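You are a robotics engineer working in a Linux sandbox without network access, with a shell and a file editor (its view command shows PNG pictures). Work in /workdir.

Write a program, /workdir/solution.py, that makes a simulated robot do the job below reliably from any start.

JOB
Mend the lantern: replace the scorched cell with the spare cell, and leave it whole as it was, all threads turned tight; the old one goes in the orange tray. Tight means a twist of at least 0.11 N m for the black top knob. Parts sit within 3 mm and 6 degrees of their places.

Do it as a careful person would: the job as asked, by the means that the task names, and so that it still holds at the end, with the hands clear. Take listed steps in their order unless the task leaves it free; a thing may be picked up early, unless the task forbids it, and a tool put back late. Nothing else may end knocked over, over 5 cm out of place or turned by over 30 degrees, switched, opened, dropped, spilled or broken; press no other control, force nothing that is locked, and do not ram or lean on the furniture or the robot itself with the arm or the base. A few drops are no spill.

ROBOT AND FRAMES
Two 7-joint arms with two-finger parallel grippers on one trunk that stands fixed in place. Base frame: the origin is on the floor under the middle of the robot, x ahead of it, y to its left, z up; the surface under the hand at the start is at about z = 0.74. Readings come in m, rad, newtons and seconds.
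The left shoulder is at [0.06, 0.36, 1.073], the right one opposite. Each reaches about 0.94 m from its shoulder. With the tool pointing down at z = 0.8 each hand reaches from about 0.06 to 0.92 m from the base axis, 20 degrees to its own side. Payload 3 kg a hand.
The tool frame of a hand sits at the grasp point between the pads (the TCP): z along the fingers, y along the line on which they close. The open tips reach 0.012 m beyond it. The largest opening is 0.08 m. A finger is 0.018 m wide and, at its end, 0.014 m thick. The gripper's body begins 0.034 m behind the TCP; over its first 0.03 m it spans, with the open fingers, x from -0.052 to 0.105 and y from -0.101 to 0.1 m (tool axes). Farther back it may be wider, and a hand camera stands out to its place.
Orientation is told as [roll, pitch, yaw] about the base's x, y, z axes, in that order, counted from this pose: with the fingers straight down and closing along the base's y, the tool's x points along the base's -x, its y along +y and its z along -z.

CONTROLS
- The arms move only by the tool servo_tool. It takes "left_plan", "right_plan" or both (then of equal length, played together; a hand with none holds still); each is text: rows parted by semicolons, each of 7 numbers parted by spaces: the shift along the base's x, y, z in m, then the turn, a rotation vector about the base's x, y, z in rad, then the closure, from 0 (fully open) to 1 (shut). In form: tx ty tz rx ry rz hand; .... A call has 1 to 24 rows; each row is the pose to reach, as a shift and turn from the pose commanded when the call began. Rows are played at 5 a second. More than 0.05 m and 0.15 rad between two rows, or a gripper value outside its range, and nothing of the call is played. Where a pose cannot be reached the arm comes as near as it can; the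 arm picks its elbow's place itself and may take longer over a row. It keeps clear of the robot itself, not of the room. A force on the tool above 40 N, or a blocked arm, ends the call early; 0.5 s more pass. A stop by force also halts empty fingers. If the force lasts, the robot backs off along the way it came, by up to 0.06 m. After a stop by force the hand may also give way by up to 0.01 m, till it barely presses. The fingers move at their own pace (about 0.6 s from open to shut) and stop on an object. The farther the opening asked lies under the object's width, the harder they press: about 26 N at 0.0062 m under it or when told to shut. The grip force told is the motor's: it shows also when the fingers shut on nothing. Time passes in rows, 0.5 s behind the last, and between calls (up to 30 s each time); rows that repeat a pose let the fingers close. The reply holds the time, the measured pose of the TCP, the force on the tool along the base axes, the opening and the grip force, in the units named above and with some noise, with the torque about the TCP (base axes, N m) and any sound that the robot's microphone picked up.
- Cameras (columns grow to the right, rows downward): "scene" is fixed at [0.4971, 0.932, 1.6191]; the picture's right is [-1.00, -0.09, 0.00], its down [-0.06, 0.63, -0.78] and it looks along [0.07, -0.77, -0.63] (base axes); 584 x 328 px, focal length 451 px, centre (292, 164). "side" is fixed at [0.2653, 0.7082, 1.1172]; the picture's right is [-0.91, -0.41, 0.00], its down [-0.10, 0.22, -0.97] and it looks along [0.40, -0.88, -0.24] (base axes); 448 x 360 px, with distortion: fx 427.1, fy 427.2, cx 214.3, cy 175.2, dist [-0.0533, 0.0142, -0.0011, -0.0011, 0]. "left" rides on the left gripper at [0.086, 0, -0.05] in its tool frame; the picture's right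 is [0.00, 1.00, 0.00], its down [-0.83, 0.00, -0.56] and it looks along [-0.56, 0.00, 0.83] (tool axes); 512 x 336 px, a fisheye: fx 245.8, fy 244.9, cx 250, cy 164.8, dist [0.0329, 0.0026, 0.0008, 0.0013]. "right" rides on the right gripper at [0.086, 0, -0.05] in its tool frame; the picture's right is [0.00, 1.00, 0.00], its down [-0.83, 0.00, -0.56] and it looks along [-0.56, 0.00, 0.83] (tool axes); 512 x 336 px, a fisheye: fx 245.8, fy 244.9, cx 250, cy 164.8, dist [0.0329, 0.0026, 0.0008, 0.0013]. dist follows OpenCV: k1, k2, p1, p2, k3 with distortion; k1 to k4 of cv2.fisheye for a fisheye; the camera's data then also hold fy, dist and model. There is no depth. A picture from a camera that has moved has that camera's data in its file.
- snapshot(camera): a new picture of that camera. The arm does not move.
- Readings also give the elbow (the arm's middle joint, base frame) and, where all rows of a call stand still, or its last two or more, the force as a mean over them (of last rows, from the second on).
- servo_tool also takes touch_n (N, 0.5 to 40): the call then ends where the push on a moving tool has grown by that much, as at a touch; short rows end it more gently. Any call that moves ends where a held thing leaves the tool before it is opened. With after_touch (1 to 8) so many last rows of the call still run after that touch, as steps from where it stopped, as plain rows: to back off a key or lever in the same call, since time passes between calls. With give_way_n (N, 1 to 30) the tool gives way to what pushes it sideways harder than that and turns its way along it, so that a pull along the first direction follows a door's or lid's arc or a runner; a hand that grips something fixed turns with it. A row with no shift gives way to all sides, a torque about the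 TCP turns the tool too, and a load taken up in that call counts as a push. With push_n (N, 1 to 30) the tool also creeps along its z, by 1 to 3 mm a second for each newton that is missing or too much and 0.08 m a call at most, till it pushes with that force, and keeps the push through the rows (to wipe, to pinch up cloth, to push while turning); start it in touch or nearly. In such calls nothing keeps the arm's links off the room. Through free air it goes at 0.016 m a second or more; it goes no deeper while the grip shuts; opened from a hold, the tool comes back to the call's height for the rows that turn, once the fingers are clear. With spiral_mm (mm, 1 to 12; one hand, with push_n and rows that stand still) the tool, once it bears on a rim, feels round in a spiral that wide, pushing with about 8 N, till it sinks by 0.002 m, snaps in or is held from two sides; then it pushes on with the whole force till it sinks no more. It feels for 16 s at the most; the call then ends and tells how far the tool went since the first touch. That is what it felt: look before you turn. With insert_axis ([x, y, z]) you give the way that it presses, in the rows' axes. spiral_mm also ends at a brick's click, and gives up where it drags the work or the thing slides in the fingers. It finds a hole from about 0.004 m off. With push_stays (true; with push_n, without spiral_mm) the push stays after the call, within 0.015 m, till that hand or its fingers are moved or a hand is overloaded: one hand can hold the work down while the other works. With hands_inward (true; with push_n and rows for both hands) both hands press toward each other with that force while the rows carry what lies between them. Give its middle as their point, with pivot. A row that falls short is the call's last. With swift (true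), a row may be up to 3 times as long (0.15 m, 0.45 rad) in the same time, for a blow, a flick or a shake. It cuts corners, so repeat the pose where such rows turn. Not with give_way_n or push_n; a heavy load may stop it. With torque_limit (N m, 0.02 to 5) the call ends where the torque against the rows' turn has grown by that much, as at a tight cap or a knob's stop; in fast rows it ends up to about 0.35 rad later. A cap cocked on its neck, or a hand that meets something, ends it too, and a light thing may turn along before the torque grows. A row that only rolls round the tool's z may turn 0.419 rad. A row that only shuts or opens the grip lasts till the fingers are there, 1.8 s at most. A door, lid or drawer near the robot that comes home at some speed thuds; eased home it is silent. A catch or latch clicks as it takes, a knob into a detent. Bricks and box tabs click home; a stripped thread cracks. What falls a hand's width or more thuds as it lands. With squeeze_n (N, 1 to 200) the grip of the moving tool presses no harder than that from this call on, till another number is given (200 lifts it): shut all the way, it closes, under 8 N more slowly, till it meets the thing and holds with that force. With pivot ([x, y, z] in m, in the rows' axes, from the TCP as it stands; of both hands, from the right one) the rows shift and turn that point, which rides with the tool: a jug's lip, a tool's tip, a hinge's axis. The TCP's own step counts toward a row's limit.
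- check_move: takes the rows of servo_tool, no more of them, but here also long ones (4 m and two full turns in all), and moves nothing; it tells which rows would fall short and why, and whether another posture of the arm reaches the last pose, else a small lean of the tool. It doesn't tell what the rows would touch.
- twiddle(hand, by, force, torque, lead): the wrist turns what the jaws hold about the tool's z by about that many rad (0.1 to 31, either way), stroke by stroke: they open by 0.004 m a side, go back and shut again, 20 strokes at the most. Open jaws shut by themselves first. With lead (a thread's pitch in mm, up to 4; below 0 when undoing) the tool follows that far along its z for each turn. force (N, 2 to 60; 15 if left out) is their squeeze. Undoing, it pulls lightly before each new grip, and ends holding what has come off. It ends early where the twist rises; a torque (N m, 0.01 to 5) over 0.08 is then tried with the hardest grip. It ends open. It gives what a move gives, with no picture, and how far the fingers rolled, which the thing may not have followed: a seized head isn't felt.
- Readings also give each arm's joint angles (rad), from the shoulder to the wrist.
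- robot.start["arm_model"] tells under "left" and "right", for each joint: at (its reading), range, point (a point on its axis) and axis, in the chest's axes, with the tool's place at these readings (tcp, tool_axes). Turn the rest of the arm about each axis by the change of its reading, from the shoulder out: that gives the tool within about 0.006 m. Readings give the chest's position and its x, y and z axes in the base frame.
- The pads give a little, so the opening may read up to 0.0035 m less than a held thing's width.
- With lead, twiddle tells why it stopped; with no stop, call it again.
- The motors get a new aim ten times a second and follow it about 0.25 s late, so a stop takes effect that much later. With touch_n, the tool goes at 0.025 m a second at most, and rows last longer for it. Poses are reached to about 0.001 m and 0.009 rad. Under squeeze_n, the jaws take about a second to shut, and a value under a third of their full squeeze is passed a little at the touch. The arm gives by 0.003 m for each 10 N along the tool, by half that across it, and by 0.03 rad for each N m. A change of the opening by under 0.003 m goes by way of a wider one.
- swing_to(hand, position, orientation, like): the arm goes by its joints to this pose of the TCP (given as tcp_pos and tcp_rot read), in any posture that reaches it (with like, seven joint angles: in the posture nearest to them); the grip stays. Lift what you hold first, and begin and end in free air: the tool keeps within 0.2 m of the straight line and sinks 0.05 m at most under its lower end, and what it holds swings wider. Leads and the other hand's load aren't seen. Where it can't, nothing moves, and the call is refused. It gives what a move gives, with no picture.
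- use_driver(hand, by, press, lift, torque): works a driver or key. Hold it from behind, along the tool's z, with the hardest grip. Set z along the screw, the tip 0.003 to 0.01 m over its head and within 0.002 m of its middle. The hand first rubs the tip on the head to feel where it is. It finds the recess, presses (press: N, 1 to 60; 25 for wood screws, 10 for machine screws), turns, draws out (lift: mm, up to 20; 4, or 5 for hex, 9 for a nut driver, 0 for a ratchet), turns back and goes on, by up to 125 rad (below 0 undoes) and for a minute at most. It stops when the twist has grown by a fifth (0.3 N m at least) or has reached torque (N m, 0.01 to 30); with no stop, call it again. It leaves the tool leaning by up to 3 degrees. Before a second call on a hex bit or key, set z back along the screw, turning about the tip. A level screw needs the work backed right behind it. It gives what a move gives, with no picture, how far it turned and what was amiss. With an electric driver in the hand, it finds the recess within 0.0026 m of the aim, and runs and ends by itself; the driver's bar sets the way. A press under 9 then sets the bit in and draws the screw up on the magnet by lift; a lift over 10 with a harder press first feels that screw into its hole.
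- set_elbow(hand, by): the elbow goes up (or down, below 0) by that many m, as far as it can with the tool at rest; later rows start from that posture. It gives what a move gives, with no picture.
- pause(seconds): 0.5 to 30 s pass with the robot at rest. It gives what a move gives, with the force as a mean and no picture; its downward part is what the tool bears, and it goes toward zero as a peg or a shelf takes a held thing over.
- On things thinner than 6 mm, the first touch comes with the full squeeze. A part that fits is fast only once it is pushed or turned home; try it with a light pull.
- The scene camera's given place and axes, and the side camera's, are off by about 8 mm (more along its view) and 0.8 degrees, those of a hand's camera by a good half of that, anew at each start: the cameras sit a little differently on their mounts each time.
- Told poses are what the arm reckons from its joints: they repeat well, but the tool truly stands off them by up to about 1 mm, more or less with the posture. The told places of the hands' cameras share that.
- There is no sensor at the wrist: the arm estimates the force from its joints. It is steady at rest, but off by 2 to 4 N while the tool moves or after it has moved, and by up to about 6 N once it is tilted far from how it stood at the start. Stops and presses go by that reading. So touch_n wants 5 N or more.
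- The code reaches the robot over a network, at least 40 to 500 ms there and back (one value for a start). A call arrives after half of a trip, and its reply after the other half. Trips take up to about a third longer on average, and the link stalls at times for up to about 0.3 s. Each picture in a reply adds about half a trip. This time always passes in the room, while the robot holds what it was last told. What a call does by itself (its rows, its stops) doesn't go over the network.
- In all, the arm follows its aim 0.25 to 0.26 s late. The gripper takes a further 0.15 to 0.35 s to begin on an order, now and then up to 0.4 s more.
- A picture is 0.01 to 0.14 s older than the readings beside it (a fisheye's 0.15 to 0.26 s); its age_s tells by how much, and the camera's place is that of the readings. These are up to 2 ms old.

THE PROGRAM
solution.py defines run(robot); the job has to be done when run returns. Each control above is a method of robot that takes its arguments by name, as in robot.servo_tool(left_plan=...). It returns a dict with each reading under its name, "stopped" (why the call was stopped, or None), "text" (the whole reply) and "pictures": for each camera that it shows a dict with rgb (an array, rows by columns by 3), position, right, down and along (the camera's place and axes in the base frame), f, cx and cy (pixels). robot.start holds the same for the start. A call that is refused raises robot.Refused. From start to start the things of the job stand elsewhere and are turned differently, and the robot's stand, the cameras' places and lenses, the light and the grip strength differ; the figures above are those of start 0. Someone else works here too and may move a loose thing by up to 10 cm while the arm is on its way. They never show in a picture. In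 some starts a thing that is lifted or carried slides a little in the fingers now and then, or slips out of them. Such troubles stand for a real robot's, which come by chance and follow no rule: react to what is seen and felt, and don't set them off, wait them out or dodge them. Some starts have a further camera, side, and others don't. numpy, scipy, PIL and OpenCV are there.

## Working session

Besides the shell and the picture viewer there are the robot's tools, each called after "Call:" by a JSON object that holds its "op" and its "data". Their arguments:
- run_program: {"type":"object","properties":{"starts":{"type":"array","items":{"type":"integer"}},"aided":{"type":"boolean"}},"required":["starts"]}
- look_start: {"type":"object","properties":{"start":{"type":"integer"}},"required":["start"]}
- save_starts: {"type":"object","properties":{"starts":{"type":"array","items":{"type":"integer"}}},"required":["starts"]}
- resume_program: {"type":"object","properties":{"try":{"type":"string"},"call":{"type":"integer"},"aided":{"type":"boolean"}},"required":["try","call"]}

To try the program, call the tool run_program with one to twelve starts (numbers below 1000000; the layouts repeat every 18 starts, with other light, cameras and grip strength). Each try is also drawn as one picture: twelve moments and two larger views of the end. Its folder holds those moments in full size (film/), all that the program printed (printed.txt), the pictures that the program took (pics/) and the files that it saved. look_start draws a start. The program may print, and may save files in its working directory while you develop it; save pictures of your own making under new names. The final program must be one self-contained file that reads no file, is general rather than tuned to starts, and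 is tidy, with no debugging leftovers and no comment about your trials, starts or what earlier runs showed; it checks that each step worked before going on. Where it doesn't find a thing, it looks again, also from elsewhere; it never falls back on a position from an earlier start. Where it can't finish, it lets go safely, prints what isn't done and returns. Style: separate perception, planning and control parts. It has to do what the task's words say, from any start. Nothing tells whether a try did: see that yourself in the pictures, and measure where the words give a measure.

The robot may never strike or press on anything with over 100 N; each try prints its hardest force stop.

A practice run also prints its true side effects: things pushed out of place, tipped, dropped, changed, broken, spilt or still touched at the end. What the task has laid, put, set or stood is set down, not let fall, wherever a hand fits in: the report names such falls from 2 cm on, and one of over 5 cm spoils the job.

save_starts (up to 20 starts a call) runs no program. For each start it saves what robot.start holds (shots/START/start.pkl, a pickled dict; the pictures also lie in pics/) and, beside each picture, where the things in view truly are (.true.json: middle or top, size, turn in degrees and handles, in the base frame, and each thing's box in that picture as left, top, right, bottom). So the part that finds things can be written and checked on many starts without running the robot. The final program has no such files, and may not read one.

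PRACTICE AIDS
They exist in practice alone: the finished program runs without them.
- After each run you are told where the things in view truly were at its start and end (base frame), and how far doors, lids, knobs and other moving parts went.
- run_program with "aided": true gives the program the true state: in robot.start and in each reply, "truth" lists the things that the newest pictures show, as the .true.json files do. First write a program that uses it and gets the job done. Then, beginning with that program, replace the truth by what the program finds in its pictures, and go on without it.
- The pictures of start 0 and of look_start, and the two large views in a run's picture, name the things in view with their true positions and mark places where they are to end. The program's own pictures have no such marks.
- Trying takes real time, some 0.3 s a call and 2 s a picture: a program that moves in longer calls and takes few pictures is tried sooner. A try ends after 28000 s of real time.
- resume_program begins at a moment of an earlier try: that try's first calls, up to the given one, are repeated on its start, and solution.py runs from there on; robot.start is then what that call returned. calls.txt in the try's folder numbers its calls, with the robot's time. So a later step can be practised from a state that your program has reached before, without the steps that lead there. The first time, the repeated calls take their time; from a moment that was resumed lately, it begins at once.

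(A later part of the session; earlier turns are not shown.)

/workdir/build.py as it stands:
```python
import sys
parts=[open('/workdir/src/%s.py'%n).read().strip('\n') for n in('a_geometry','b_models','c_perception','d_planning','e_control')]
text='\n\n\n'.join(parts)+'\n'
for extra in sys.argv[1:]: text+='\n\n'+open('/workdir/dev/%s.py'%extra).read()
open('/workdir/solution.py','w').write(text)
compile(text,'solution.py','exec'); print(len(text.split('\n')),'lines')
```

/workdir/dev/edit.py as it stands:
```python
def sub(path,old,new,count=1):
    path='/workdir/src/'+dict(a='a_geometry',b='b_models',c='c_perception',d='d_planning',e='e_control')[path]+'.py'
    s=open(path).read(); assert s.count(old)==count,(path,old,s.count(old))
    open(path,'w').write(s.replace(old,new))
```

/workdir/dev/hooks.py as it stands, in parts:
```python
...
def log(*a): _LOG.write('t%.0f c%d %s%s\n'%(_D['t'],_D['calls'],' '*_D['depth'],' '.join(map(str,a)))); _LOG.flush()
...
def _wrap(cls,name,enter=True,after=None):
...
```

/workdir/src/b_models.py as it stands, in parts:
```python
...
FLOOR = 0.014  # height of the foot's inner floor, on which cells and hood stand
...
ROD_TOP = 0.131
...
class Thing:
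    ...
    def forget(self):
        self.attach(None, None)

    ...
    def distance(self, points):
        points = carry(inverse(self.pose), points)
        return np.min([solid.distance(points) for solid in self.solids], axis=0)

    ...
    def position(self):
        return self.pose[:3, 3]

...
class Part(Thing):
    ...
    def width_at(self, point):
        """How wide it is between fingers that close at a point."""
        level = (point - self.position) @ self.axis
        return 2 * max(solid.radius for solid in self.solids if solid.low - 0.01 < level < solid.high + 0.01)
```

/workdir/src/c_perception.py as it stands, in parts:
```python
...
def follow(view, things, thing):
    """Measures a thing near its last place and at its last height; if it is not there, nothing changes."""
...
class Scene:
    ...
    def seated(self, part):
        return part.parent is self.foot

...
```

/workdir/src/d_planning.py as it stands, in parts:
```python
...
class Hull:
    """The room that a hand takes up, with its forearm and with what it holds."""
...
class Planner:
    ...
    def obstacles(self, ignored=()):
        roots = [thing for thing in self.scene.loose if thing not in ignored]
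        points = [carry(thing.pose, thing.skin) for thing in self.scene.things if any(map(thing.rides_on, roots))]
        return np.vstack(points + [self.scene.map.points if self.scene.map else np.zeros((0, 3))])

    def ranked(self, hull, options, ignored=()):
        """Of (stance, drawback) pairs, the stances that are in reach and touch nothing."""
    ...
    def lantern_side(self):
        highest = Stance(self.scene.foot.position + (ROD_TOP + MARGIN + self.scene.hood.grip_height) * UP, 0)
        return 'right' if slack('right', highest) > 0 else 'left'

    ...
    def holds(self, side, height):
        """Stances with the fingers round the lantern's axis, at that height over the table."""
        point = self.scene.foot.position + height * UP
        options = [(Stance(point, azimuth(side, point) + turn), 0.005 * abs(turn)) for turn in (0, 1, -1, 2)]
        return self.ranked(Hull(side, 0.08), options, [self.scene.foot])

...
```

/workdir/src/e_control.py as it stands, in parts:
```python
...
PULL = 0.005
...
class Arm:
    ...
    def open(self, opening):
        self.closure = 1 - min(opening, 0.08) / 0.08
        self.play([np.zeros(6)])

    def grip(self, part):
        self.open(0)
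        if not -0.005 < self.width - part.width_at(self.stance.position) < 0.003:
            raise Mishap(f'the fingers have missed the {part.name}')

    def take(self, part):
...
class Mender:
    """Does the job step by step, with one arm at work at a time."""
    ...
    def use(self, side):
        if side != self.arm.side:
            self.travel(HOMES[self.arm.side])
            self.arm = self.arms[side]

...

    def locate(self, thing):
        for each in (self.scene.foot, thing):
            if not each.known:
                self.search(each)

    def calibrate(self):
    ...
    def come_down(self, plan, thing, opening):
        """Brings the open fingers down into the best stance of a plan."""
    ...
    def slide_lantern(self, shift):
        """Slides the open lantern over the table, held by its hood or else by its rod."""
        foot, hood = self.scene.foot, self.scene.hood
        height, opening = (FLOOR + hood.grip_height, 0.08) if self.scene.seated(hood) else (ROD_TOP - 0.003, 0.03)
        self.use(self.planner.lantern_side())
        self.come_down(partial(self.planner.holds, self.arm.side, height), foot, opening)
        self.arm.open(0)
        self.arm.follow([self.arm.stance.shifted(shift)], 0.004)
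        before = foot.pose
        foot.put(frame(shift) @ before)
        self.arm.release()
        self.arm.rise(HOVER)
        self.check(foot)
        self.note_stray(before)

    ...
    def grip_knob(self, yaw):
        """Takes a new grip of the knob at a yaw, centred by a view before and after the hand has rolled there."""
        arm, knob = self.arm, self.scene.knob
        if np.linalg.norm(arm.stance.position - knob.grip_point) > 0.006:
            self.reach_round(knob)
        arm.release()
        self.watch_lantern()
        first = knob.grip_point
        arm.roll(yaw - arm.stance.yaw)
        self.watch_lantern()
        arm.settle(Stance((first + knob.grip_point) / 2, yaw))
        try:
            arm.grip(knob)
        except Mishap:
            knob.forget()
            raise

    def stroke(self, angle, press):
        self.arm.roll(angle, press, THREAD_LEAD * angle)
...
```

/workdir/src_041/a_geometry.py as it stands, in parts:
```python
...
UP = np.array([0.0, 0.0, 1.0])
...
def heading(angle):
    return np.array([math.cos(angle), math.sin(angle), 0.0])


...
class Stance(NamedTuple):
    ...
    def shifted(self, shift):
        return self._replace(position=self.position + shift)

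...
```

```bash
cd /workdir; grep -n "" runs/042_start3/log.txt | awk -F'[: ]' '{t=substr($2,2)+0; if(t>=596 && t<=700) print}' | cut -c1-230 | grep -v "look p" | head -50
```

```text
203:t601 c389    approach [4: S(0.7062 -0.1670 0.8680 y17 l0)] 0.9050 -> S(0.7062 -0.1670 0.8680 y17 l0) S(0.7069 -0.1674 0.9156 y17 l-0) cpu0.0
205:t601 c390    check lantern -> True knob[0.4 -0.3 -0.1] tilt180/180 hood[0.5 -1.4 -0.4] deck[-0.2 -0.8 1.1] tilt117/116 old[1.7 -0.8 -5.1] tilt90/90 spare[-0.6 -0.7 -0. ] tilt90/90 tray[2. -1.] foot[-0.7 -0.5] y-0/-139 cpu0.6
206:t605 c392    lower 0.9180 -> False S(0.7052 -0.1664 0.9164 y16 l0) cpu0.0
208:t605 c393    check lantern -> True knob[0.8 0. -0.1] tilt180/180 hood[0.5 -1.4 -0.4] deck[0.3 -0.6 1.2] tilt117/116 old[2.3 -0.4 -5.1] tilt90/90 spare[-0. -0.6 -0. ] tilt90/90 tray[3. -0.] foot[-0.2 -0.4] y-0/-139 cpu0.6
209:t611 c395    lower 0.8681 -> False S(0.7064 -0.1668 0.8683 y17 l-0) cpu0.0
210:t619 c401      FORCE [-9.8, -10.6, 21.0] [0.7338, -0.1558, 0.8807] ['insert', '_fetch2', 'slide_lantern', 'follow', 'play', 'send']
211:t619 c401 PRINT Trouble: the right arm has fallen short.
212:t621 c402 put_in spare cell
213:t621 c402  insert spare cell
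214:t621 c402   pick spare cell
215:t623 c404 PRINT Trouble: the right arm has fallen short.
216:t623 c404 put_in spare cell
217:t623 c404  insert spare cell
218:t623 c404   pick spare cell
219:t627 c407    approach [1: S(0.6245 -0.2155 0.7530 y44 l0)] 0.9050 -> S(0.6245 -0.2155 0.7530 y44 l0) S(0.6241 -0.2155 0.9158 y44 l-0) cpu0.0
221:t627 c408    check spare cell -> True knob[0.8 -0.4 -0.1] tilt180/180 hood[0.4 -0.7 -0.3] deck[-0.2 -1.3 1.2] tilt117/116 old[2.3 -0.4 -5.1] tilt90/90 spare[-0.6 -0.7 -0.1] tilt90/90 tray[3. -0.] foot[0. -1.6] y0/-139 cpu0.5
222:t642 c413    lower 0.8030 -> False S(0.6247 -0.2150 0.8027 y44 l0) cpu0.0
224:t642 c414    check spare cell -> False knob[1.2 0.2 -0. ] tilt180/180 hood[0.4 -0.7 -0.3] deck[-0.2 -1.3 1.2] tilt117/116 old[2.3 -0.4 -5.1] tilt90/90 spare[0.7 0.4 -0. ] tilt90/90 tray[3. -0.] foot[0. -1.6] y0/-139 cpu1.4
225:t642 c414 PRINT Trouble: the right arm has no way there.
226:t642 c414 put_in spare cell
227:t642 c414  insert spare cell
228:t642 c414   clear_way spare cell
229:t642 c414    pick lamp deck
230:t652 c418     approach [1: S(0.6667 -0.1154 0.7650 y-49 l0)] 0.9050 -> S(0.6667 -0.1154 0.7650 y-49 l0) S(0.6666 -0.1156 0.9162 y-49 l0) cpu0.0
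232:t652 c419     check lamp deck -> True knob[0.7 -1.2 -0.1] tilt180/180 hood[0.4 -1.1 -0.3] deck[0.2 -0.4 1.2] tilt117/116 old[2.1 -1.2 -5.1] tilt90/90 spare[0.4 -0.6 -0.1] tilt90/90 tray[2. -1.] foot[0.1 -1.9] y0/-139 cpu0.5
233:t666 c424     lower 0.8150 -> False S(0.6672 -0.1139 0.8147 y-48 l-0) cpu0.0
235:t666 c425     check lamp deck -> True knob[0.7 -1. -0.1] tilt180/180 hood[0.4 -1.1 -0.3] deck[0.3 -0.4 0.7] tilt117/116 old[0.9 -1.1 -4.9] tilt90/90 spare[0.4 -0.6 0.1] tilt90/90 tray[1. -1.] foot[0.4 -1.8] y0/-139 cpu0.5
236:t675 c430     lower 0.7645 -> False S(0.6666 -0.1150 0.7647 y-48 l-0) cpu0.0
237:t680 c435     grip lamp deck -> None w0.0531 cpu0.0
239:t682 c437       fit_held True [-0.2 -0.2 -1.3] lean-116.5
240:t682 c437     check None -> True knob[0.8 -1.1 -0.1] tilt180/180 hood[0.4 -1.1 -0.3] deck*[0.1 -0.5 0.1] tilt116/116 old[1.5 -1.5 -4.9] tilt90/90 spare[0.5 -0.6 -0.1] tilt90/90 tray[2. -2.] foot[0.4 -1.8] y0/-139 cpu0.4
241:t682 c437    park lamp deck right
242:t691 c442     approach [332: S(0.6667 -0.4117 0.7644 y-61 l0)] 0.7800 -> S(0.6667 -0.4117 0.7644 y-61 l0) S(0.6676 -0.4115 0.8048 y-61 l1) cpu0.1
244:t691 c443       fit_held True [ 0.2 -0.1 -0.2] lean-116.3
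245:t691 c443     check None -> True knob[0.8 -1.1 -0.1] tilt180/180 hood[0.4 -1.1 -0.3] deck*[0.7 -0.7 0.8] tilt117/117 old[1.5 -1.5 -4.9] tilt90/90 spare[0.5 -0.6 -0.1] tilt90/90 foot[0.4 -1.8] y0/-139 cpu0.2
246:t698 c445       ! stopped in row 16 (right hand): the force on the tool changed by as mu [] [0.6667, -0.4121, 0.7637] [1.2, 1.4, 0.1]
247:t698 c445     lower 0.7563 -> True S(0.6667 -0.4121 0.7637 y-61 l1) cpu0.0
```

```bash
cd /workdir; show(){ awk -v a=$2 -v b=$3 '{t=substr($1,2)+0; if(t>=a && t<=b) print}' runs/$1/log.txt | grep -v "look p" | sed -E 's/ (hood|old|tray)\[[^]]*\]( tilt[0-9\/]*)?//g' | cut -c1-190; }; show 042_start13 1360 1450 | head -22; echo; show 042_start10 625 710 | head -24; cd dev; OMP_NUM_THREADS=1 python t13.py ../runs/042_start{0,1,8,13,3,10} 2>&1 | cut -c1-250| head -6
```

```text
t1366 c790    approach [34: S(0.5981 -0.0107 0.7570 y33 l0)] 0.9050 -> S(0.5981 -0.0107 0.7570 y33 l0) S(0.5981 -0.0109 0.9157 y33 l-0) cpu0.0
t1366 c791    check knob -> True knob[-0.1 -0.5 -0.1] foot[0.1 -0.4] y-1/-54 cpu0.3
t1382 c796    lower 0.8070 -> False S(0.5979 -0.0115 0.8069 y33 l-0) cpu0.0
t1382 c797    check knob -> True knob[-0.1 -0.1 -0.1] foot[0.1 -0.4] y-1/-54 cpu0.2
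t1391 c802    lower 0.7571 -> False S(0.5976 -0.0116 0.7575 y33 l-0) cpu0.0
t1394 c804    grip knob -> None w0.0281 cpu0.0
t1396 c806      fit_held True [ 0.6 -0.3 -0.2] lean0.2
t1396 c806    check None -> True knob*[0.4 0.2 0.6] foot[0.1 -0.4] y-1/-54 cpu0.1
t1404 c809   DROP knob S(0.6744 -0.0613 0.8235 y142 l-46)
t1409 c813 PRINT Trouble: the knob has slipped out of the fingers.
t1410 c814 screw_on
t1410 c814  search knob
t1436 c831  search knob -> None knob[1.1 0.3 -0.1] tilt180/180 foot[-0.6 -0.3] y-1/-54 cpu5.1
t1436 c831  insert knob 0.0062
t1436 c831   pick knob
t1445 c834    approach [27: S(0.6321 -0.0417 0.7572 y-16 l35)] 0.9050 -> S(0.6321 -0.0417 0.7572 y-16 l35) S(0.6321 -0.0420 0.9189 y-16 l18) cpu0.0
t1445 c835    check knob -> True knob[1.6 0.1 -0.1] tilt180/180 foot[-0.1 -0.2] y-1/-54 cpu0.4

t629 c360 PRINT Trouble: the lamp deck has slipped out of the fingers.
t630 c361 put_in spare cell
t630 c361  insert spare cell
t630 c361   clear_way spare cell
t630 c361    pick knob
t638 c365     approach [8: S(0.4841 -0.2030 0.7564 y1 l0)] 0.9050 -> S(0.4841 -0.2030 0.7564 y1 l0) S(0.4834 -0.2023 0.9158 y1 l-0) cpu0.0
t638 c366     check knob -> True knob[-0.6 -0.3 -2.4] tilt57/90 spare[-0.9 -0.7 -0.1] tilt90/90 foot[-0.8 -1.4] y-1/-101 cpu0.4
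t654 c371     lower 0.8064 -> False S(0.4885 -0.2034 0.8067 y6 l-0) cpu0.0
t654 c372     check knob -> True knob[0.  4.1 -2.5] tilt57/90 spare[-0.6 -0.3 0. ] tilt90/90 foot[-0.8 -1.4] y-1/-101 cpu1.8
t666 c377     lower 0.7564 -> False S(0.4778 -0.2033 0.7563 y37 l0) cpu0.0
t672 c382 PRINT Trouble: the fingers have missed the knob.
t674 c383 put_in spare cell
t674 c383  insert spare cell
t674 c383   clear_way spare cell
t674 c383    pick knob
t686 c389     approach [9: S(0.4782 -0.2035 0.7564 y217 l0)] 0.9050 -> S(0.4782 -0.2035 0.7564 y217 l0) S(0.4782 -0.2040 0.9156 y217 l0) cpu0.1
t686 c390     check knob -> True knob[2.1 -3.1 -2.4] tilt57/90 spare[-0.7 -1. -0.1] tilt90/90 foot[-0.8 -1.4] y-1/-101 cpu1.1
../runs/042_start0 engage rel 43.0 total 2208 (6.15 turns = 2214) model undone -0.71 -69:0.01 -60:0.05 -52:0.01 -44:0.03 -35:0.11 -27:0.11 -18:0.29 -12:0.31 -10:0.20 -10:0.28 -10:0.24 -9:0.19 -9:0.13 -6:0.33*
../runs/042_start1 engage rel 78.0 total 2205 (6.15 turns = 2214) model undone -0.19 -63:0.06 -55:0.06 -47:0.02 -38:0.02 -31:-0.00 -27:0.28* -19:0.34 -13:0.24 -13:0.04 -12:0.15 -10:0.17* -9:0.27* -9:0.18*
../runs/042_start8 engage rel 70.0 total 2203 (6.15 turns = 2214) model undone 0.19 -67:-0.11 -58:0.04 -50:0.01 -41:-0.01 -34:0.05 -25:0.15 -22:0.14* -14:0.18 -13:0.17* -11:0.24*
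../runs/042_start13 engage rel 352.0 total 2204 (6.15 turns = 2214) model undone 0.13 -62:0.05 -54:0.01 -46:-0.11 -37:0.07 -31:0.07 -23:0.20 -15:0.16 -14:0.21* -13:0.34* -10:0.28*
../runs/042_start3 engage rel 327.0 total 2209 (6.15 turns = 2214) model undone 0.05 -66:0.06 -57:-0.04 -48:-0.09 -40:0.11 -36:0.03* -28:0.20 -20:0.11 -13:0.27 -11:0.16* -6:0.23* -5:0.23*
../runs/042_start10 engage rel 22.0 total 2206 (6.15 turns = 2214) model undone -0.05 -62:-0.12 -54:-0.18 -47:-0.09 -39:-0.10 -32:0.02 -25:0.01 -19:0.05 -16:0.10* -10:0.34 -9:0.18* -8:0.16*
```

```bash
cd /workdir; cp -r src src_042; cd dev; python - <<'E'
from edit import sub
sub('e','''        if not -0.005 < self.width - part.width_at(self.stance.position) < 0.003:
            raise Mishap''','''        if not -0.005 < self.width - part.width_at(self.stance.position) < 0.003:
            part.forget()
            raise Mishap''')
sub('e','''        try:
            arm.grip(knob)
        except Mishap:
            knob.forget()
            raise
''','''        arm.grip(knob)
''')
sub('e','''    def locate(self, thing):
        for each in (self.scene.foot, thing):
''','''    def locate(self, thing):
        """Searches for a thing whose place is not known, and for any lost part, which may be in the way."""
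        scene = self.scene
        for each in (scene.foot, thing, scene.knob, scene.hood, scene.deck, scene.spare):
''')
sub('e','''        """Slides the open lantern over the table, held by its hood or else by its rod."""
        foot, hood = self.scene.foot, self.scene.hood
        height, opening = (FLOOR + hood.grip_height, 0.08) if self.scene.seated(hood) else (ROD_TOP - 0.003, 0.03)
        self.use(self.planner.lantern_side())
        self.come_down(partial(self.planner.holds, self.arm.side, height), foot, opening)
        self.arm.open(0)
        self.arm.follow([self.arm.stance.shifted(shift)], 0.004)
''','''        """Shifts the open lantern: it is pushed by its hood, or else carried by its rod just over the table."""
        foot, hood = self.scene.foot, self.scene.hood
        if self.scene.seated(hood):
            height, opening, lift = FLOOR + hood.grip_height, 0.08, 0 * UP
        else:
            height, opening, lift = ROD_TOP - 0.003, 0.03, PULL * UP
        self.use(self.planner.lantern_side())
        self.come_down(partial(self.planner.holds, self.arm.side, height), foot, opening)
        self.arm.open(0)
        self.arm.follow([self.arm.stance.shifted(step) for step in (lift, lift + shift, shift)], 0.004)
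''')
E
cat > slide.py <<'E'
# ---------------- forced shifts of the lantern (development only) ----------------
def _slides(self,turns):
    for turn in turns:
        foot=self.scene.foot; pts=self.planner.obstacles([foot])
        for extra in(0,.4,-.4,.8,-.8,1.2,-1.2):
            shift=.04*heading(foot.yaw+turn+extra)
            if all(foot.distance(pts-s*shift).min()>.008 for s in(.3,.6,1)) and foot.position[0]+shift[0]<.8: break
        else: continue
        log('FORCED SLIDE',turn+extra); self.slide_lantern(shift)
def _steps(self):
    s=_steps0(self)
    return s[:2]+[('s',partial(_slides,self,(math.pi,0)))]+s[2:3]+[('s',partial(_slides,self,(math.pi,0,1.6,-1.6)))]+s[3:4]+[('s',partial(_slides,self,(math.pi,0)))]
_steps0=Mender.steps; Mender.steps=_steps
_wrap(Mender,'slide_lantern'); _wrap(Mender,'slide_lantern',False,lambda m:'strayed %s'%m.strayed.round(3))
E
cd ..; python build.py hooks slide
```

```text
2203 lines
```

Call:
{"op": "run_program", "data": {"starts": [3,16], "aided": true}}

```text
start 3: the program ran to its end; ended at 563 s after 384 calls; force stops 0; side effects: none; picture: runs/043_start3/film.png
truly, at the start (base frame, m): green lantern foot middle [0.726, -0.144, 0.806], turned -146.0 degrees; spare cell middle [0.833, -0.19, 0.772], turned -65.0 degrees; lantern hood middle [0.704, -0.159, 0.809], turned -146.0 degrees; black top knob middle [0.704, -0.159, 0.874], turned -146.0 degrees; scrap top [0.88, 0.024, 0.744], turned -90.0 degrees; spare cell stand middle [0.78, -0.426, 0.752], turned -90.0 degrees
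truly, at the end (base frame, m): green lantern foot middle [0.743, -0.147, 0.806], turned -134.0 degrees; purple cell middle [0.721, -0.182, 0.786], turned -134.0 degrees; purple cell middle [0.741, -0.161, 0.786], turned -134.0 degrees; spare cell middle [0.833, -0.19, 0.772], turned -65.0 degrees; white lamp deck middle [0.679, 0.001, 0.757], turned -121.0 degrees; lantern hood middle [0.521, -0.199, 0.795], turned -130.0 degrees; black top knob middle [0.681, -0.34, 0.75], turned -44.0 degrees; scorched cell middle [0.713, -0.154, 0.786], turned -134.0 degrees; scrap top [0.88, 0.024, 0.744], turned -90.0 degrees; copper link middle [0.555, 0.6, 0.745], turned -90.0 degrees; black terminal lug middle [0.63, 0.604, 0.76], turned -90.0 degrees
t563 The lantern is mended.

start 16: the program ran to its end; ended at 500 s after 378 calls; force stops 0; side effects: none; picture: runs/043_start16/film.png
truly, at the start (base frame, m): green lantern foot middle [0.66, -0.302, 0.806], turned -61.0 degrees; spare cell middle [0.696, -0.148, 0.772], turned 129.0 degrees; lantern hood middle [0.672, -0.324, 0.809], turned -61.0 degrees; black top knob middle [0.672, -0.324, 0.874], turned -61.0 degrees; scrap top [0.83, -0.026, 0.744], turned -90.0 degrees; orange tray middle [0.83, -0.026, 0.754], turned -90.0 degrees; spare cell stand middle [0.73, -0.476, 0.752], turned -90.0 degrees
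truly, at the end (base frame, m): green lantern foot middle [0.647, -0.305, 0.806], turned -31.0 degrees; purple cell middle [0.686, -0.318, 0.786], turned -30.0 degrees; purple cell middle [0.661, -0.303, 0.786], turned -30.0 degrees; spare cell middle [0.696, -0.148, 0.772], turned 129.0 degrees; white lamp deck middle [0.519, -0.241, 0.757], turned -18.0 degrees; lantern hood middle [0.66, -0.56, 0.795], turned -52.0 degrees; black top knob middle [0.52, -0.399, 0.75], turned 34.0 degrees; scorched cell middle [0.661, -0.332, 0.786], turned -31.0 degrees; scrap top [0.83, -0.026, 0.744], turned -90.0 degrees; copper link middle [0.505, 0.55, 0.745], turned -90.0 degrees; black terminal lug middle [0.58, 0.554, 0.76], turned -90.0 degrees; red terminal lug middle [0.58, 0.651, 0.76], turned -90.0 degrees
t500 The lantern is mended.
```

```bash
cd /workdir; for r in 043_start3 043_start16; do echo $r; grep -E "FORCE|strayed|Trouble|  ! |take_off" runs/$r/log.txt | grep -v "force on the tool changed" | cut -c1-170; done
```

```text
043_start3
t54 c40 take_off knob
t256 c183 FORCED SLIDE 3.141592653589793
t284 c199 slide_lantern [0.02745587 0.02908909 0.        ] -> None strayed [0.029 0.014 0.    0.197] cpu1.9
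t284 c199 FORCED SLIDE 0
t311 c216 slide_lantern [-0.02820339 -0.02836492  0.        ] -> None strayed [ 0.017 -0.003  0.     0.197] cpu2.0
t311 c216 take_off hood
t352 c242 FORCED SLIDE 3.141592653589793
t382 c263 slide_lantern [0.0281267  0.02844097 0.        ] -> None strayed [0.045 0.024 0.    0.197] cpu1.6
t382 c263 FORCED SLIDE 0
t405 c279 slide_lantern [-0.02811769 -0.02844988  0.        ] -> None strayed [ 0.018 -0.006  0.     0.197] cpu1.5
t405 c279 FORCED SLIDE 1.6
t431 c296 slide_lantern [ 0.02924999 -0.02728439  0.        ] -> None strayed [ 0.048 -0.033 -0.     0.2  ] cpu1.5
t431 c296 FORCED SLIDE -1.6
t458 c315 slide_lantern [-0.02757827  0.02897307  0.        ] -> None strayed [ 0.021 -0.005 -0.     0.201] cpu1.5
t458 c315 take_off lamp deck
t500 c342 FORCED SLIDE 3.141592653589793
t530 c363 slide_lantern [0.02784312 0.02871865 0.        ] -> None strayed [ 0.049  0.023 -0.     0.202] cpu1.6
t530 c363 FORCED SLIDE 0
t554 c380 slide_lantern [-0.0278046  -0.02875594  0.        ] -> None strayed [ 0.021 -0.008  0.     0.2  ] cpu1.6
043_start16
t52 c43 take_off knob
t238 c194 FORCED SLIDE 3.141592653589793
t265 c213 slide_lantern [-0.0207673   0.03418654  0.        ] -> None strayed [-0.019  0.034 -0.     0.093] cpu1.7
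t265 c213 FORCED SLIDE 0
t290 c231 slide_lantern [ 0.02216264 -0.03329891  0.        ] -> None strayed [-0.004  0.003 -0.     0.537] cpu1.6
t290 c231 take_off hood
t329 c258 FORCED SLIDE 3.141592653589793
t351 c273 slide_lantern [-0.0345445   0.02016624  0.        ] -> None strayed [-0.038  0.023 -0.     0.536] cpu1.4
t351 c273 FORCED SLIDE 0
t372 c290 slide_lantern [ 0.03450306 -0.02023707  0.        ] -> None strayed [-0.003  0.003 -0.     0.532] cpu1.4
t372 c290 FORCED SLIDE 1.6
t394 c305 slide_lantern [0.01930398 0.03503364 0.        ] -> None strayed [ 0.016  0.038 -0.     0.531] cpu1.1
t394 c305 FORCED SLIDE -1.6
t415 c320 slide_lantern [-0.02121362 -0.03391139  0.        ] -> None strayed [-0.005  0.005 -0.     0.528] cpu1.3
t415 c320 take_off lamp deck
t452 c346 FORCED SLIDE 3.141592653589793
t474 c361 slide_lantern [-0.03443143  0.02035869  0.        ] -> None strayed [-0.038  0.026 -0.     0.528] cpu1.4
t474 c361 FORCED SLIDE 0
t493 c375 slide_lantern [ 0.03448276 -0.02027163  0.        ] -> None strayed [-0.003  0.006  0.     0.524] cpu1.3
```

```bash
cd /workdir/dev; python - <<'E'
from edit import sub
sub('e','''        """Shifts the open lantern: it is pushed by its hood, or else carried by its rod just over the table."""
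        foot, hood = self.scene.foot, self.scene.hood
        if self.scene.seated(hood):
            height, opening, lift = FLOOR + hood.grip_height, 0.08, 0 * UP
        else:
            height, opening, lift = ROD_TOP - 0.003, 0.03, PULL * UP
        self.use(self.planner.lantern_side())
        self.come_down(partial(self.planner.holds, self.arm.side, height), foot, opening)
''','''        """Carries the open lantern by its rod, just over the table."""
        foot, lift = self.scene.foot, PULL * UP
        self.use(self.planner.lantern_side())
        self.come_down(partial(self.planner.rod_grasps, self.arm.side), foot, 0.03)
''')
sub('d','''    def holds(self, side, height):
        """Stances with the fingers round the lantern's axis, at that height over the table."""
        point = self.scene.foot.position + height * UP
''','''    def rod_grasps(self, side):
        """Stances with the fingers round the lantern's rod; over the hood there is room for their tips only."""
        point = self.scene.foot.position + (ROD_TOP + (0.005 if self.scene.seated(self.scene.hood) else -0.003)) * UP
''')
sub('d','''        return self.ranked(Hull(side, 0.08), options, [self.scene.foot])''','''        return self.ranked(Hull(side, 0.03), options, [self.scene.foot])''')
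sub('e','slide_lantern','shift_lantern',2)
E
sed -i 's/slide_lantern/shift_lantern/g' slide.py drop3.py; sed -i "s/^    return s\[:2\].*/    return s[:2]+[('s',partial(_slides,self,(math.pi,0,1.6,-1.6)))]/" slide.py; cd ..;  python build.py hooks slide
```

```text
2199 lines
```

Call:
{"op": "run_program", "data": {"starts": [3,16], "aided": true}}

```text
start 3: the program ran to its end; ended at 530 s after 357 calls; force stops 1, the hardest at 40 N; side effects: none; picture: runs/044_start3/film.png
truly, at the start (base frame, m): green lantern foot middle [0.726, -0.144, 0.806], turned -146.0 degrees; spare cell middle [0.833, -0.19, 0.772], turned -65.0 degrees; lantern hood middle [0.704, -0.159, 0.809], turned -146.0 degrees; black top knob middle [0.704, -0.159, 0.874], turned -146.0 degrees; scrap top [0.88, 0.024, 0.744], turned -90.0 degrees; spare cell stand middle [0.78, -0.426, 0.752], turned -90.0 degrees
truly, at the end (base frame, m): green lantern foot middle [0.763, -0.172, 0.806], turned -142.0 degrees; spare cell middle [0.834, -0.191, 0.772], turned -65.0 degrees; lantern hood middle [0.742, -0.189, 0.809], turned -142.0 degrees; black top knob middle [0.7, -0.34, 0.75], turned -46.0 degrees; scrap top [0.88, 0.024, 0.744], turned -90.0 degrees; copper link middle [0.555, 0.6, 0.745], turned -90.0 degrees; black terminal lug middle [0.63, 0.604, 0.76], turned -90.0 degrees
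t331 Trouble: the right arm has fallen short.
t442 Trouble: stopped in row 1 (right hand): the force on the tool passed its limit at 40 N (the readings are from after the stop); the commanded pose is now the measured one.
t530 The lantern is mended.

start 16: the program ran to its end; ended at 567 s after 428 calls; force stops 7, the hardest at 40 N; side effects: none; picture: runs/044_start16/film.png
truly, at the start (base frame, m): green lantern foot middle [0.66, -0.302, 0.806], turned -61.0 degrees; spare cell middle [0.696, -0.148, 0.772], turned 129.0 degrees; lantern hood middle [0.672, -0.324, 0.809], turned -61.0 degrees; black top knob middle [0.672, -0.324, 0.874], turned -61.0 degrees; scrap top [0.83, -0.026, 0.744], turned -90.0 degrees; orange tray middle [0.83, -0.026, 0.754], turned -90.0 degrees; spare cell stand middle [0.73, -0.476, 0.752], turned -90.0 degrees
truly, at the end (base frame, m): green lantern foot middle [0.633, -0.183, 0.806], turned -63.0 degrees; spare cell middle [0.696, -0.148, 0.772], turned 129.0 degrees; lantern hood middle [0.646, -0.206, 0.809], turned -60.0 degrees; black top knob middle [0.6, -0.48, 0.75], turned 35.0 degrees; scrap top [0.83, -0.026, 0.744], turned -90.0 degrees; copper link middle [0.505, 0.55, 0.745], turned -90.0 degrees; black terminal lug middle [0.58, 0.554, 0.76], turned -90.0 degrees; red terminal lug middle [0.58, 0.651, 0.76], turned -90.0 degrees
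t285 Trouble: stopped in row 1 (right hand): the force on the tool passed its limit at 40 N (the readings are from after the stop); the commanded pose is now the measured one.
t309 Trouble: the right arm has fallen short.
t310 Trouble: stopped in row 1 (right hand): the force on the tool passed its limit at 40 N (the readings are from after the stop); the commanded pose is now the measured one.
t385 Trouble: the right arm has fallen short.
t430 Trouble: stopped in row 1 (right hand): the force on the tool passed its limit at 40 N (the readings are from after the stop); the commanded pose is now the measured one.
t453 Trouble: stopped in row 1 (right hand): the force on the tool passed its limit at 40 N (the readings are from after the stop); the commanded pose is now the measured one.
t496 Trouble: stopped in row 1 (right hand): the force on the tool passed its limit at 40 N (the readings are from after the stop); the commanded pose is now the measured one.
t535 Trouble: stopped in row 1 (right hand): the force on the tool passed its limit at 40 N (the readings are from after the stop); the commanded pose is now the measured one.
t559 Trouble: the right arm has fallen short.
t560 Trouble: stopped in row 1 (right hand): the force on the tool passed its limit at 40 N (the readings are from after the stop); the commanded pose is now the measured one.
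t567 Not done: s.
```

```bash
cd /workdir; awk '{t=substr($1,2)+0; if(t>=262 && t<=312) print}' runs/044_start16/log.txt | grep -v "look p" | sed -E 's/ (spare|old|tray|knob)\[[^]]*\]( tilt[0-9\/]*)?//g' | cut -c1-200 | head -30;  grep -E "strayed" runs/044_start*/log.txt | cut -c1-170
```

```text
t270 c206  check lantern -> True foot[1. 0.7] y0/-63 cpu0.5
t270 c206 shift_lantern [ 0.01860474 -0.03540994  0.        ] -> None strayed [ 0.017  0.005  0.    -0.016] cpu1.5
t270 c206 FORCED SLIDE 1.6
t270 c206 shift_lantern [0.03499249 0.01937849 0.        ]
t272 c208  approach [4: S(0.6888 -0.3185 0.8761 y4 l0)] 0.9050 -> S(0.6888 -0.3185 0.8761 y4 l0) S(0.6881 -0.3192 0.9162 y4 l0) cpu0.0
t272 c209  check lantern -> True foot[0.9 0.5] y0/-63 cpu0.5
t275 c211  lower 0.9262 -> False S(0.6895 -0.3187 0.9161 y4 l-0) cpu0.0
t275 c212  check lantern -> True foot[1. 0.6] y0/-63 cpu0.5
t283 c217  lower 0.8759 -> False S(0.6888 -0.3184 0.8769 y4 l-0) cpu0.0
t285 c219    ! stopped in row 1 (right hand): the force on the tool passed its limit  [] [0.6887, -0.319, 0.8768] [1.4, -1.9, 1.7]
t285 c219 PRINT Trouble: stopped in row 1 (right hand): the force on the tool passed its limit at 40 N (the readings are from after the stop); the commanded pose is now the measured one.
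t286 c220 FORCED SLIDE 3.141592653589793
t286 c220 shift_lantern [-0.01835213  0.03554152  0.        ]
t290 c223  approach [4: S(0.6889 -0.3186 0.8759 y61 l0)] 0.9050 -> S(0.6889 -0.3186 0.8759 y61 l0) S(0.6884 -0.3189 0.9160 y61 l0) cpu0.0
t290 c224  check lantern -> True foot[0.5 0.7] y0/-63 cpu0.4
t293 c226  lower 0.9260 -> False S(0.6884 -0.3187 0.9163 y61 l0) cpu0.0
t293 c227  check lantern -> True foot[0.4 0.4] y0/-63 cpu0.4
t301 c232  lower 0.8760 -> False S(0.6882 -0.3189 0.8766 y61 l0) cpu0.0
t309 c238    FORCE [11.5, -20.1, 30.9] [0.6781, -0.2962, 0.8925] ['attempt', '_slides', 'shift_lantern', 'follow', 'play', 'send']
t309 c238 PRINT Trouble: the right arm has fallen short.
t310 c239   ! stopped in row 1 (right hand): the force on the tool passed its limit  [] [0.6783, -0.2956, 0.8907] [0.8, 0.4, -0.5]
t310 c239 PRINT Trouble: stopped in row 1 (right hand): the force on the tool passed its limit at 40 N (the readings are from after the stop); the commanded pose is now the measured one.
t310 c239 FORCED SLIDE 3.141592653589793
t310 c239 shift_lantern [-0.01832367  0.03555619  0.        ]
runs/044_start16/log.txt:t249 c190 shift_lantern [0.00030626 0.03999883 0.        ] -> None strayed [-0.001  0.04   0.    -0.009] cpu1.5
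runs/044_start16/log.txt:t270 c206 shift_lantern [ 0.01860474 -0.03540994  0.        ] -> None strayed [ 0.017  0.005  0.    -0.016] cpu1.5
runs/044_start16/log.txt:t334 c255 shift_lantern [-0.01832367  0.03555619  0.        ] -> None strayed [ 0.001  0.039  0.    -0.04 ] cpu1.4
runs/044_start16/log.txt:t358 c271 shift_lantern [ 0.0174651 -0.0359857  0.       ] -> None strayed [ 0.018  0.003  0.    -0.046] cpu1.4
runs/044_start16/log.txt:t414 c313 shift_lantern [-0.01735023  0.03604122  0.        ] -> None strayed [ 0.001  0.04   0.    -0.057] cpu2.3
runs/044_start16/log.txt:t481 c362 shift_lantern [-0.0162605   0.03654581  0.        ] -> None strayed [-0.016  0.077  0.    -0.058] cpu1.5
runs/044_start16/log.txt:t520 c392 shift_lantern [-0.01596465  0.03667601  0.        ] -> None strayed [-0.031  0.114  0.    -0.056] cpu1.3
runs/044_start3/log.txt:t279 c195 shift_lantern [0.02953698 0.02697345 0.        ] -> None strayed [ 0.033  0.015 -0.     0.144] cpu1.8
runs/044_start3/log.txt:t306 c213 shift_lantern [-0.02958362 -0.02692228  0.        ] -> None strayed [ 0.004 -0.014 -0.     0.142] cpu1.7
runs/044_start3/log.txt:t364 c249 shift_lantern [0.02991739 0.02655089 0.        ] -> None strayed [ 0.031  0.011 -0.     0.124] cpu3.0
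runs/044_start3/log.txt:t397 c271 shift_lantern [-0.03063737 -0.02571676  0.        ] -> None strayed [ 0.001 -0.013 -0.     0.118] cpu1.7
runs/044_start3/log.txt:t422 c287 shift_lantern [ 0.02617663 -0.0302454   0.        ] -> None strayed [ 0.027 -0.044 -0.     0.115] cpu1.8
runs/044_start3/log.txt:t467 c315 shift_lantern [0.03077918 0.02554686 0.        ] -> None strayed [ 0.055 -0.02  -0.     1.096] cpu1.5
runs/044_start3/log.txt:t494 c333 shift_lantern [ 0.00412814 -0.03978641  0.        ] -> None strayed [ 0.061 -0.061  0.     1.114] cpu1.6
runs/044_start3/log.txt:t521 c353 shift_lantern [-0.02419867  0.03185003  0.        ] -> None strayed [ 0.036 -0.03   0.     1.106] cpu1.6
```

```bash
cd /workdir/dev; python - <<'E'
from edit import sub
sub('e','''        """Carries the open lantern by its rod, just over the table."""
        foot, lift = self.scene.foot, PULL * UP
        self.use(self.planner.lantern_side())
        self.come_down(partial(self.planner.rod_grasps, self.arm.side), foot, 0.03)
''','''        """Shifts the open lantern: it is pushed by its hood, or else carried by its rod just over the table."""
        foot, hood = self.scene.foot, self.scene.hood
        if self.scene.seated(hood):
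            height, opening, lift = FLOOR + hood.grip_height, 0.08, 0 * UP
        else:
            height, opening, lift = ROD_TOP - 0.003, 0.03, PULL * UP
        self.use(self.planner.lantern_side())
        self.come_down(partial(self.planner.holds, self.arm.side, height), foot, opening)
''')
sub('d','''    def rod_grasps(self, side):
        """Stances with the fingers round the lantern's rod; over the hood there is room for their tips only."""
        point = self.scene.foot.position + (ROD_TOP + (0.005 if self.scene.seated(self.scene.hood) else -0.003)) * UP
''','''    def holds(self, side, height):
        """Stances with the fingers round the lantern's axis, at that height over the table."""
        point = self.scene.foot.position + height * UP
''')
sub('d','''        return self.ranked(Hull(side, 0.03), options, [self.scene.foot])''','''        return self.ranked(Hull(side, 0.08), options, [self.scene.foot])''')
E
cd ..; diff -r src src_042; python build.py; awk 'length>120{print FILENAME": "FNR}' solution.py; python -m pyflakes solution.py; cp -r src src_045; cp solution.py solution_045.py
```

```text
diff -r src/e_control.py src_042/e_control.py
147d146
<             part.forget()
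297,299c296
<         """Searches for a thing whose place is not known, and for any lost part, which may be in the way."""
<         scene = self.scene
<         for each in (scene.foot, thing, scene.knob, scene.hood, scene.deck, scene.spare):
---
>         for each in (self.scene.foot, thing):
394c391
<             self.shift_lantern(shift)
---
>             self.slide_lantern(shift)
401,402c398,399
<     def shift_lantern(self, shift):
<         """Shifts the open lantern: it is pushed by its hood, or else carried by its rod just over the table."""
---
>     def slide_lantern(self, shift):
>         """Slides the open lantern over the table, held by its hood or else by its rod."""
404,407c401
<         if self.scene.seated(hood):
<             height, opening, lift = FLOOR + hood.grip_height, 0.08, 0 * UP
<         else:
<             height, opening, lift = ROD_TOP - 0.003, 0.03, PULL * UP
---
>         height, opening = (FLOOR + hood.grip_height, 0.08) if self.scene.seated(hood) else (ROD_TOP - 0.003, 0.03)
411c405
<         self.arm.follow([self.arm.stance.shifted(step) for step in (lift, lift + shift, shift)], 0.004)
---
>         self.arm.follow([self.arm.stance.shifted(shift)], 0.004)
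524c518,522
<         arm.grip(knob)
---
>         try:
>             arm.grip(knob)
>         except Mishap:
>             knob.forget()
>             raise
2094 lines
python3.13: No module named pyflakes
```

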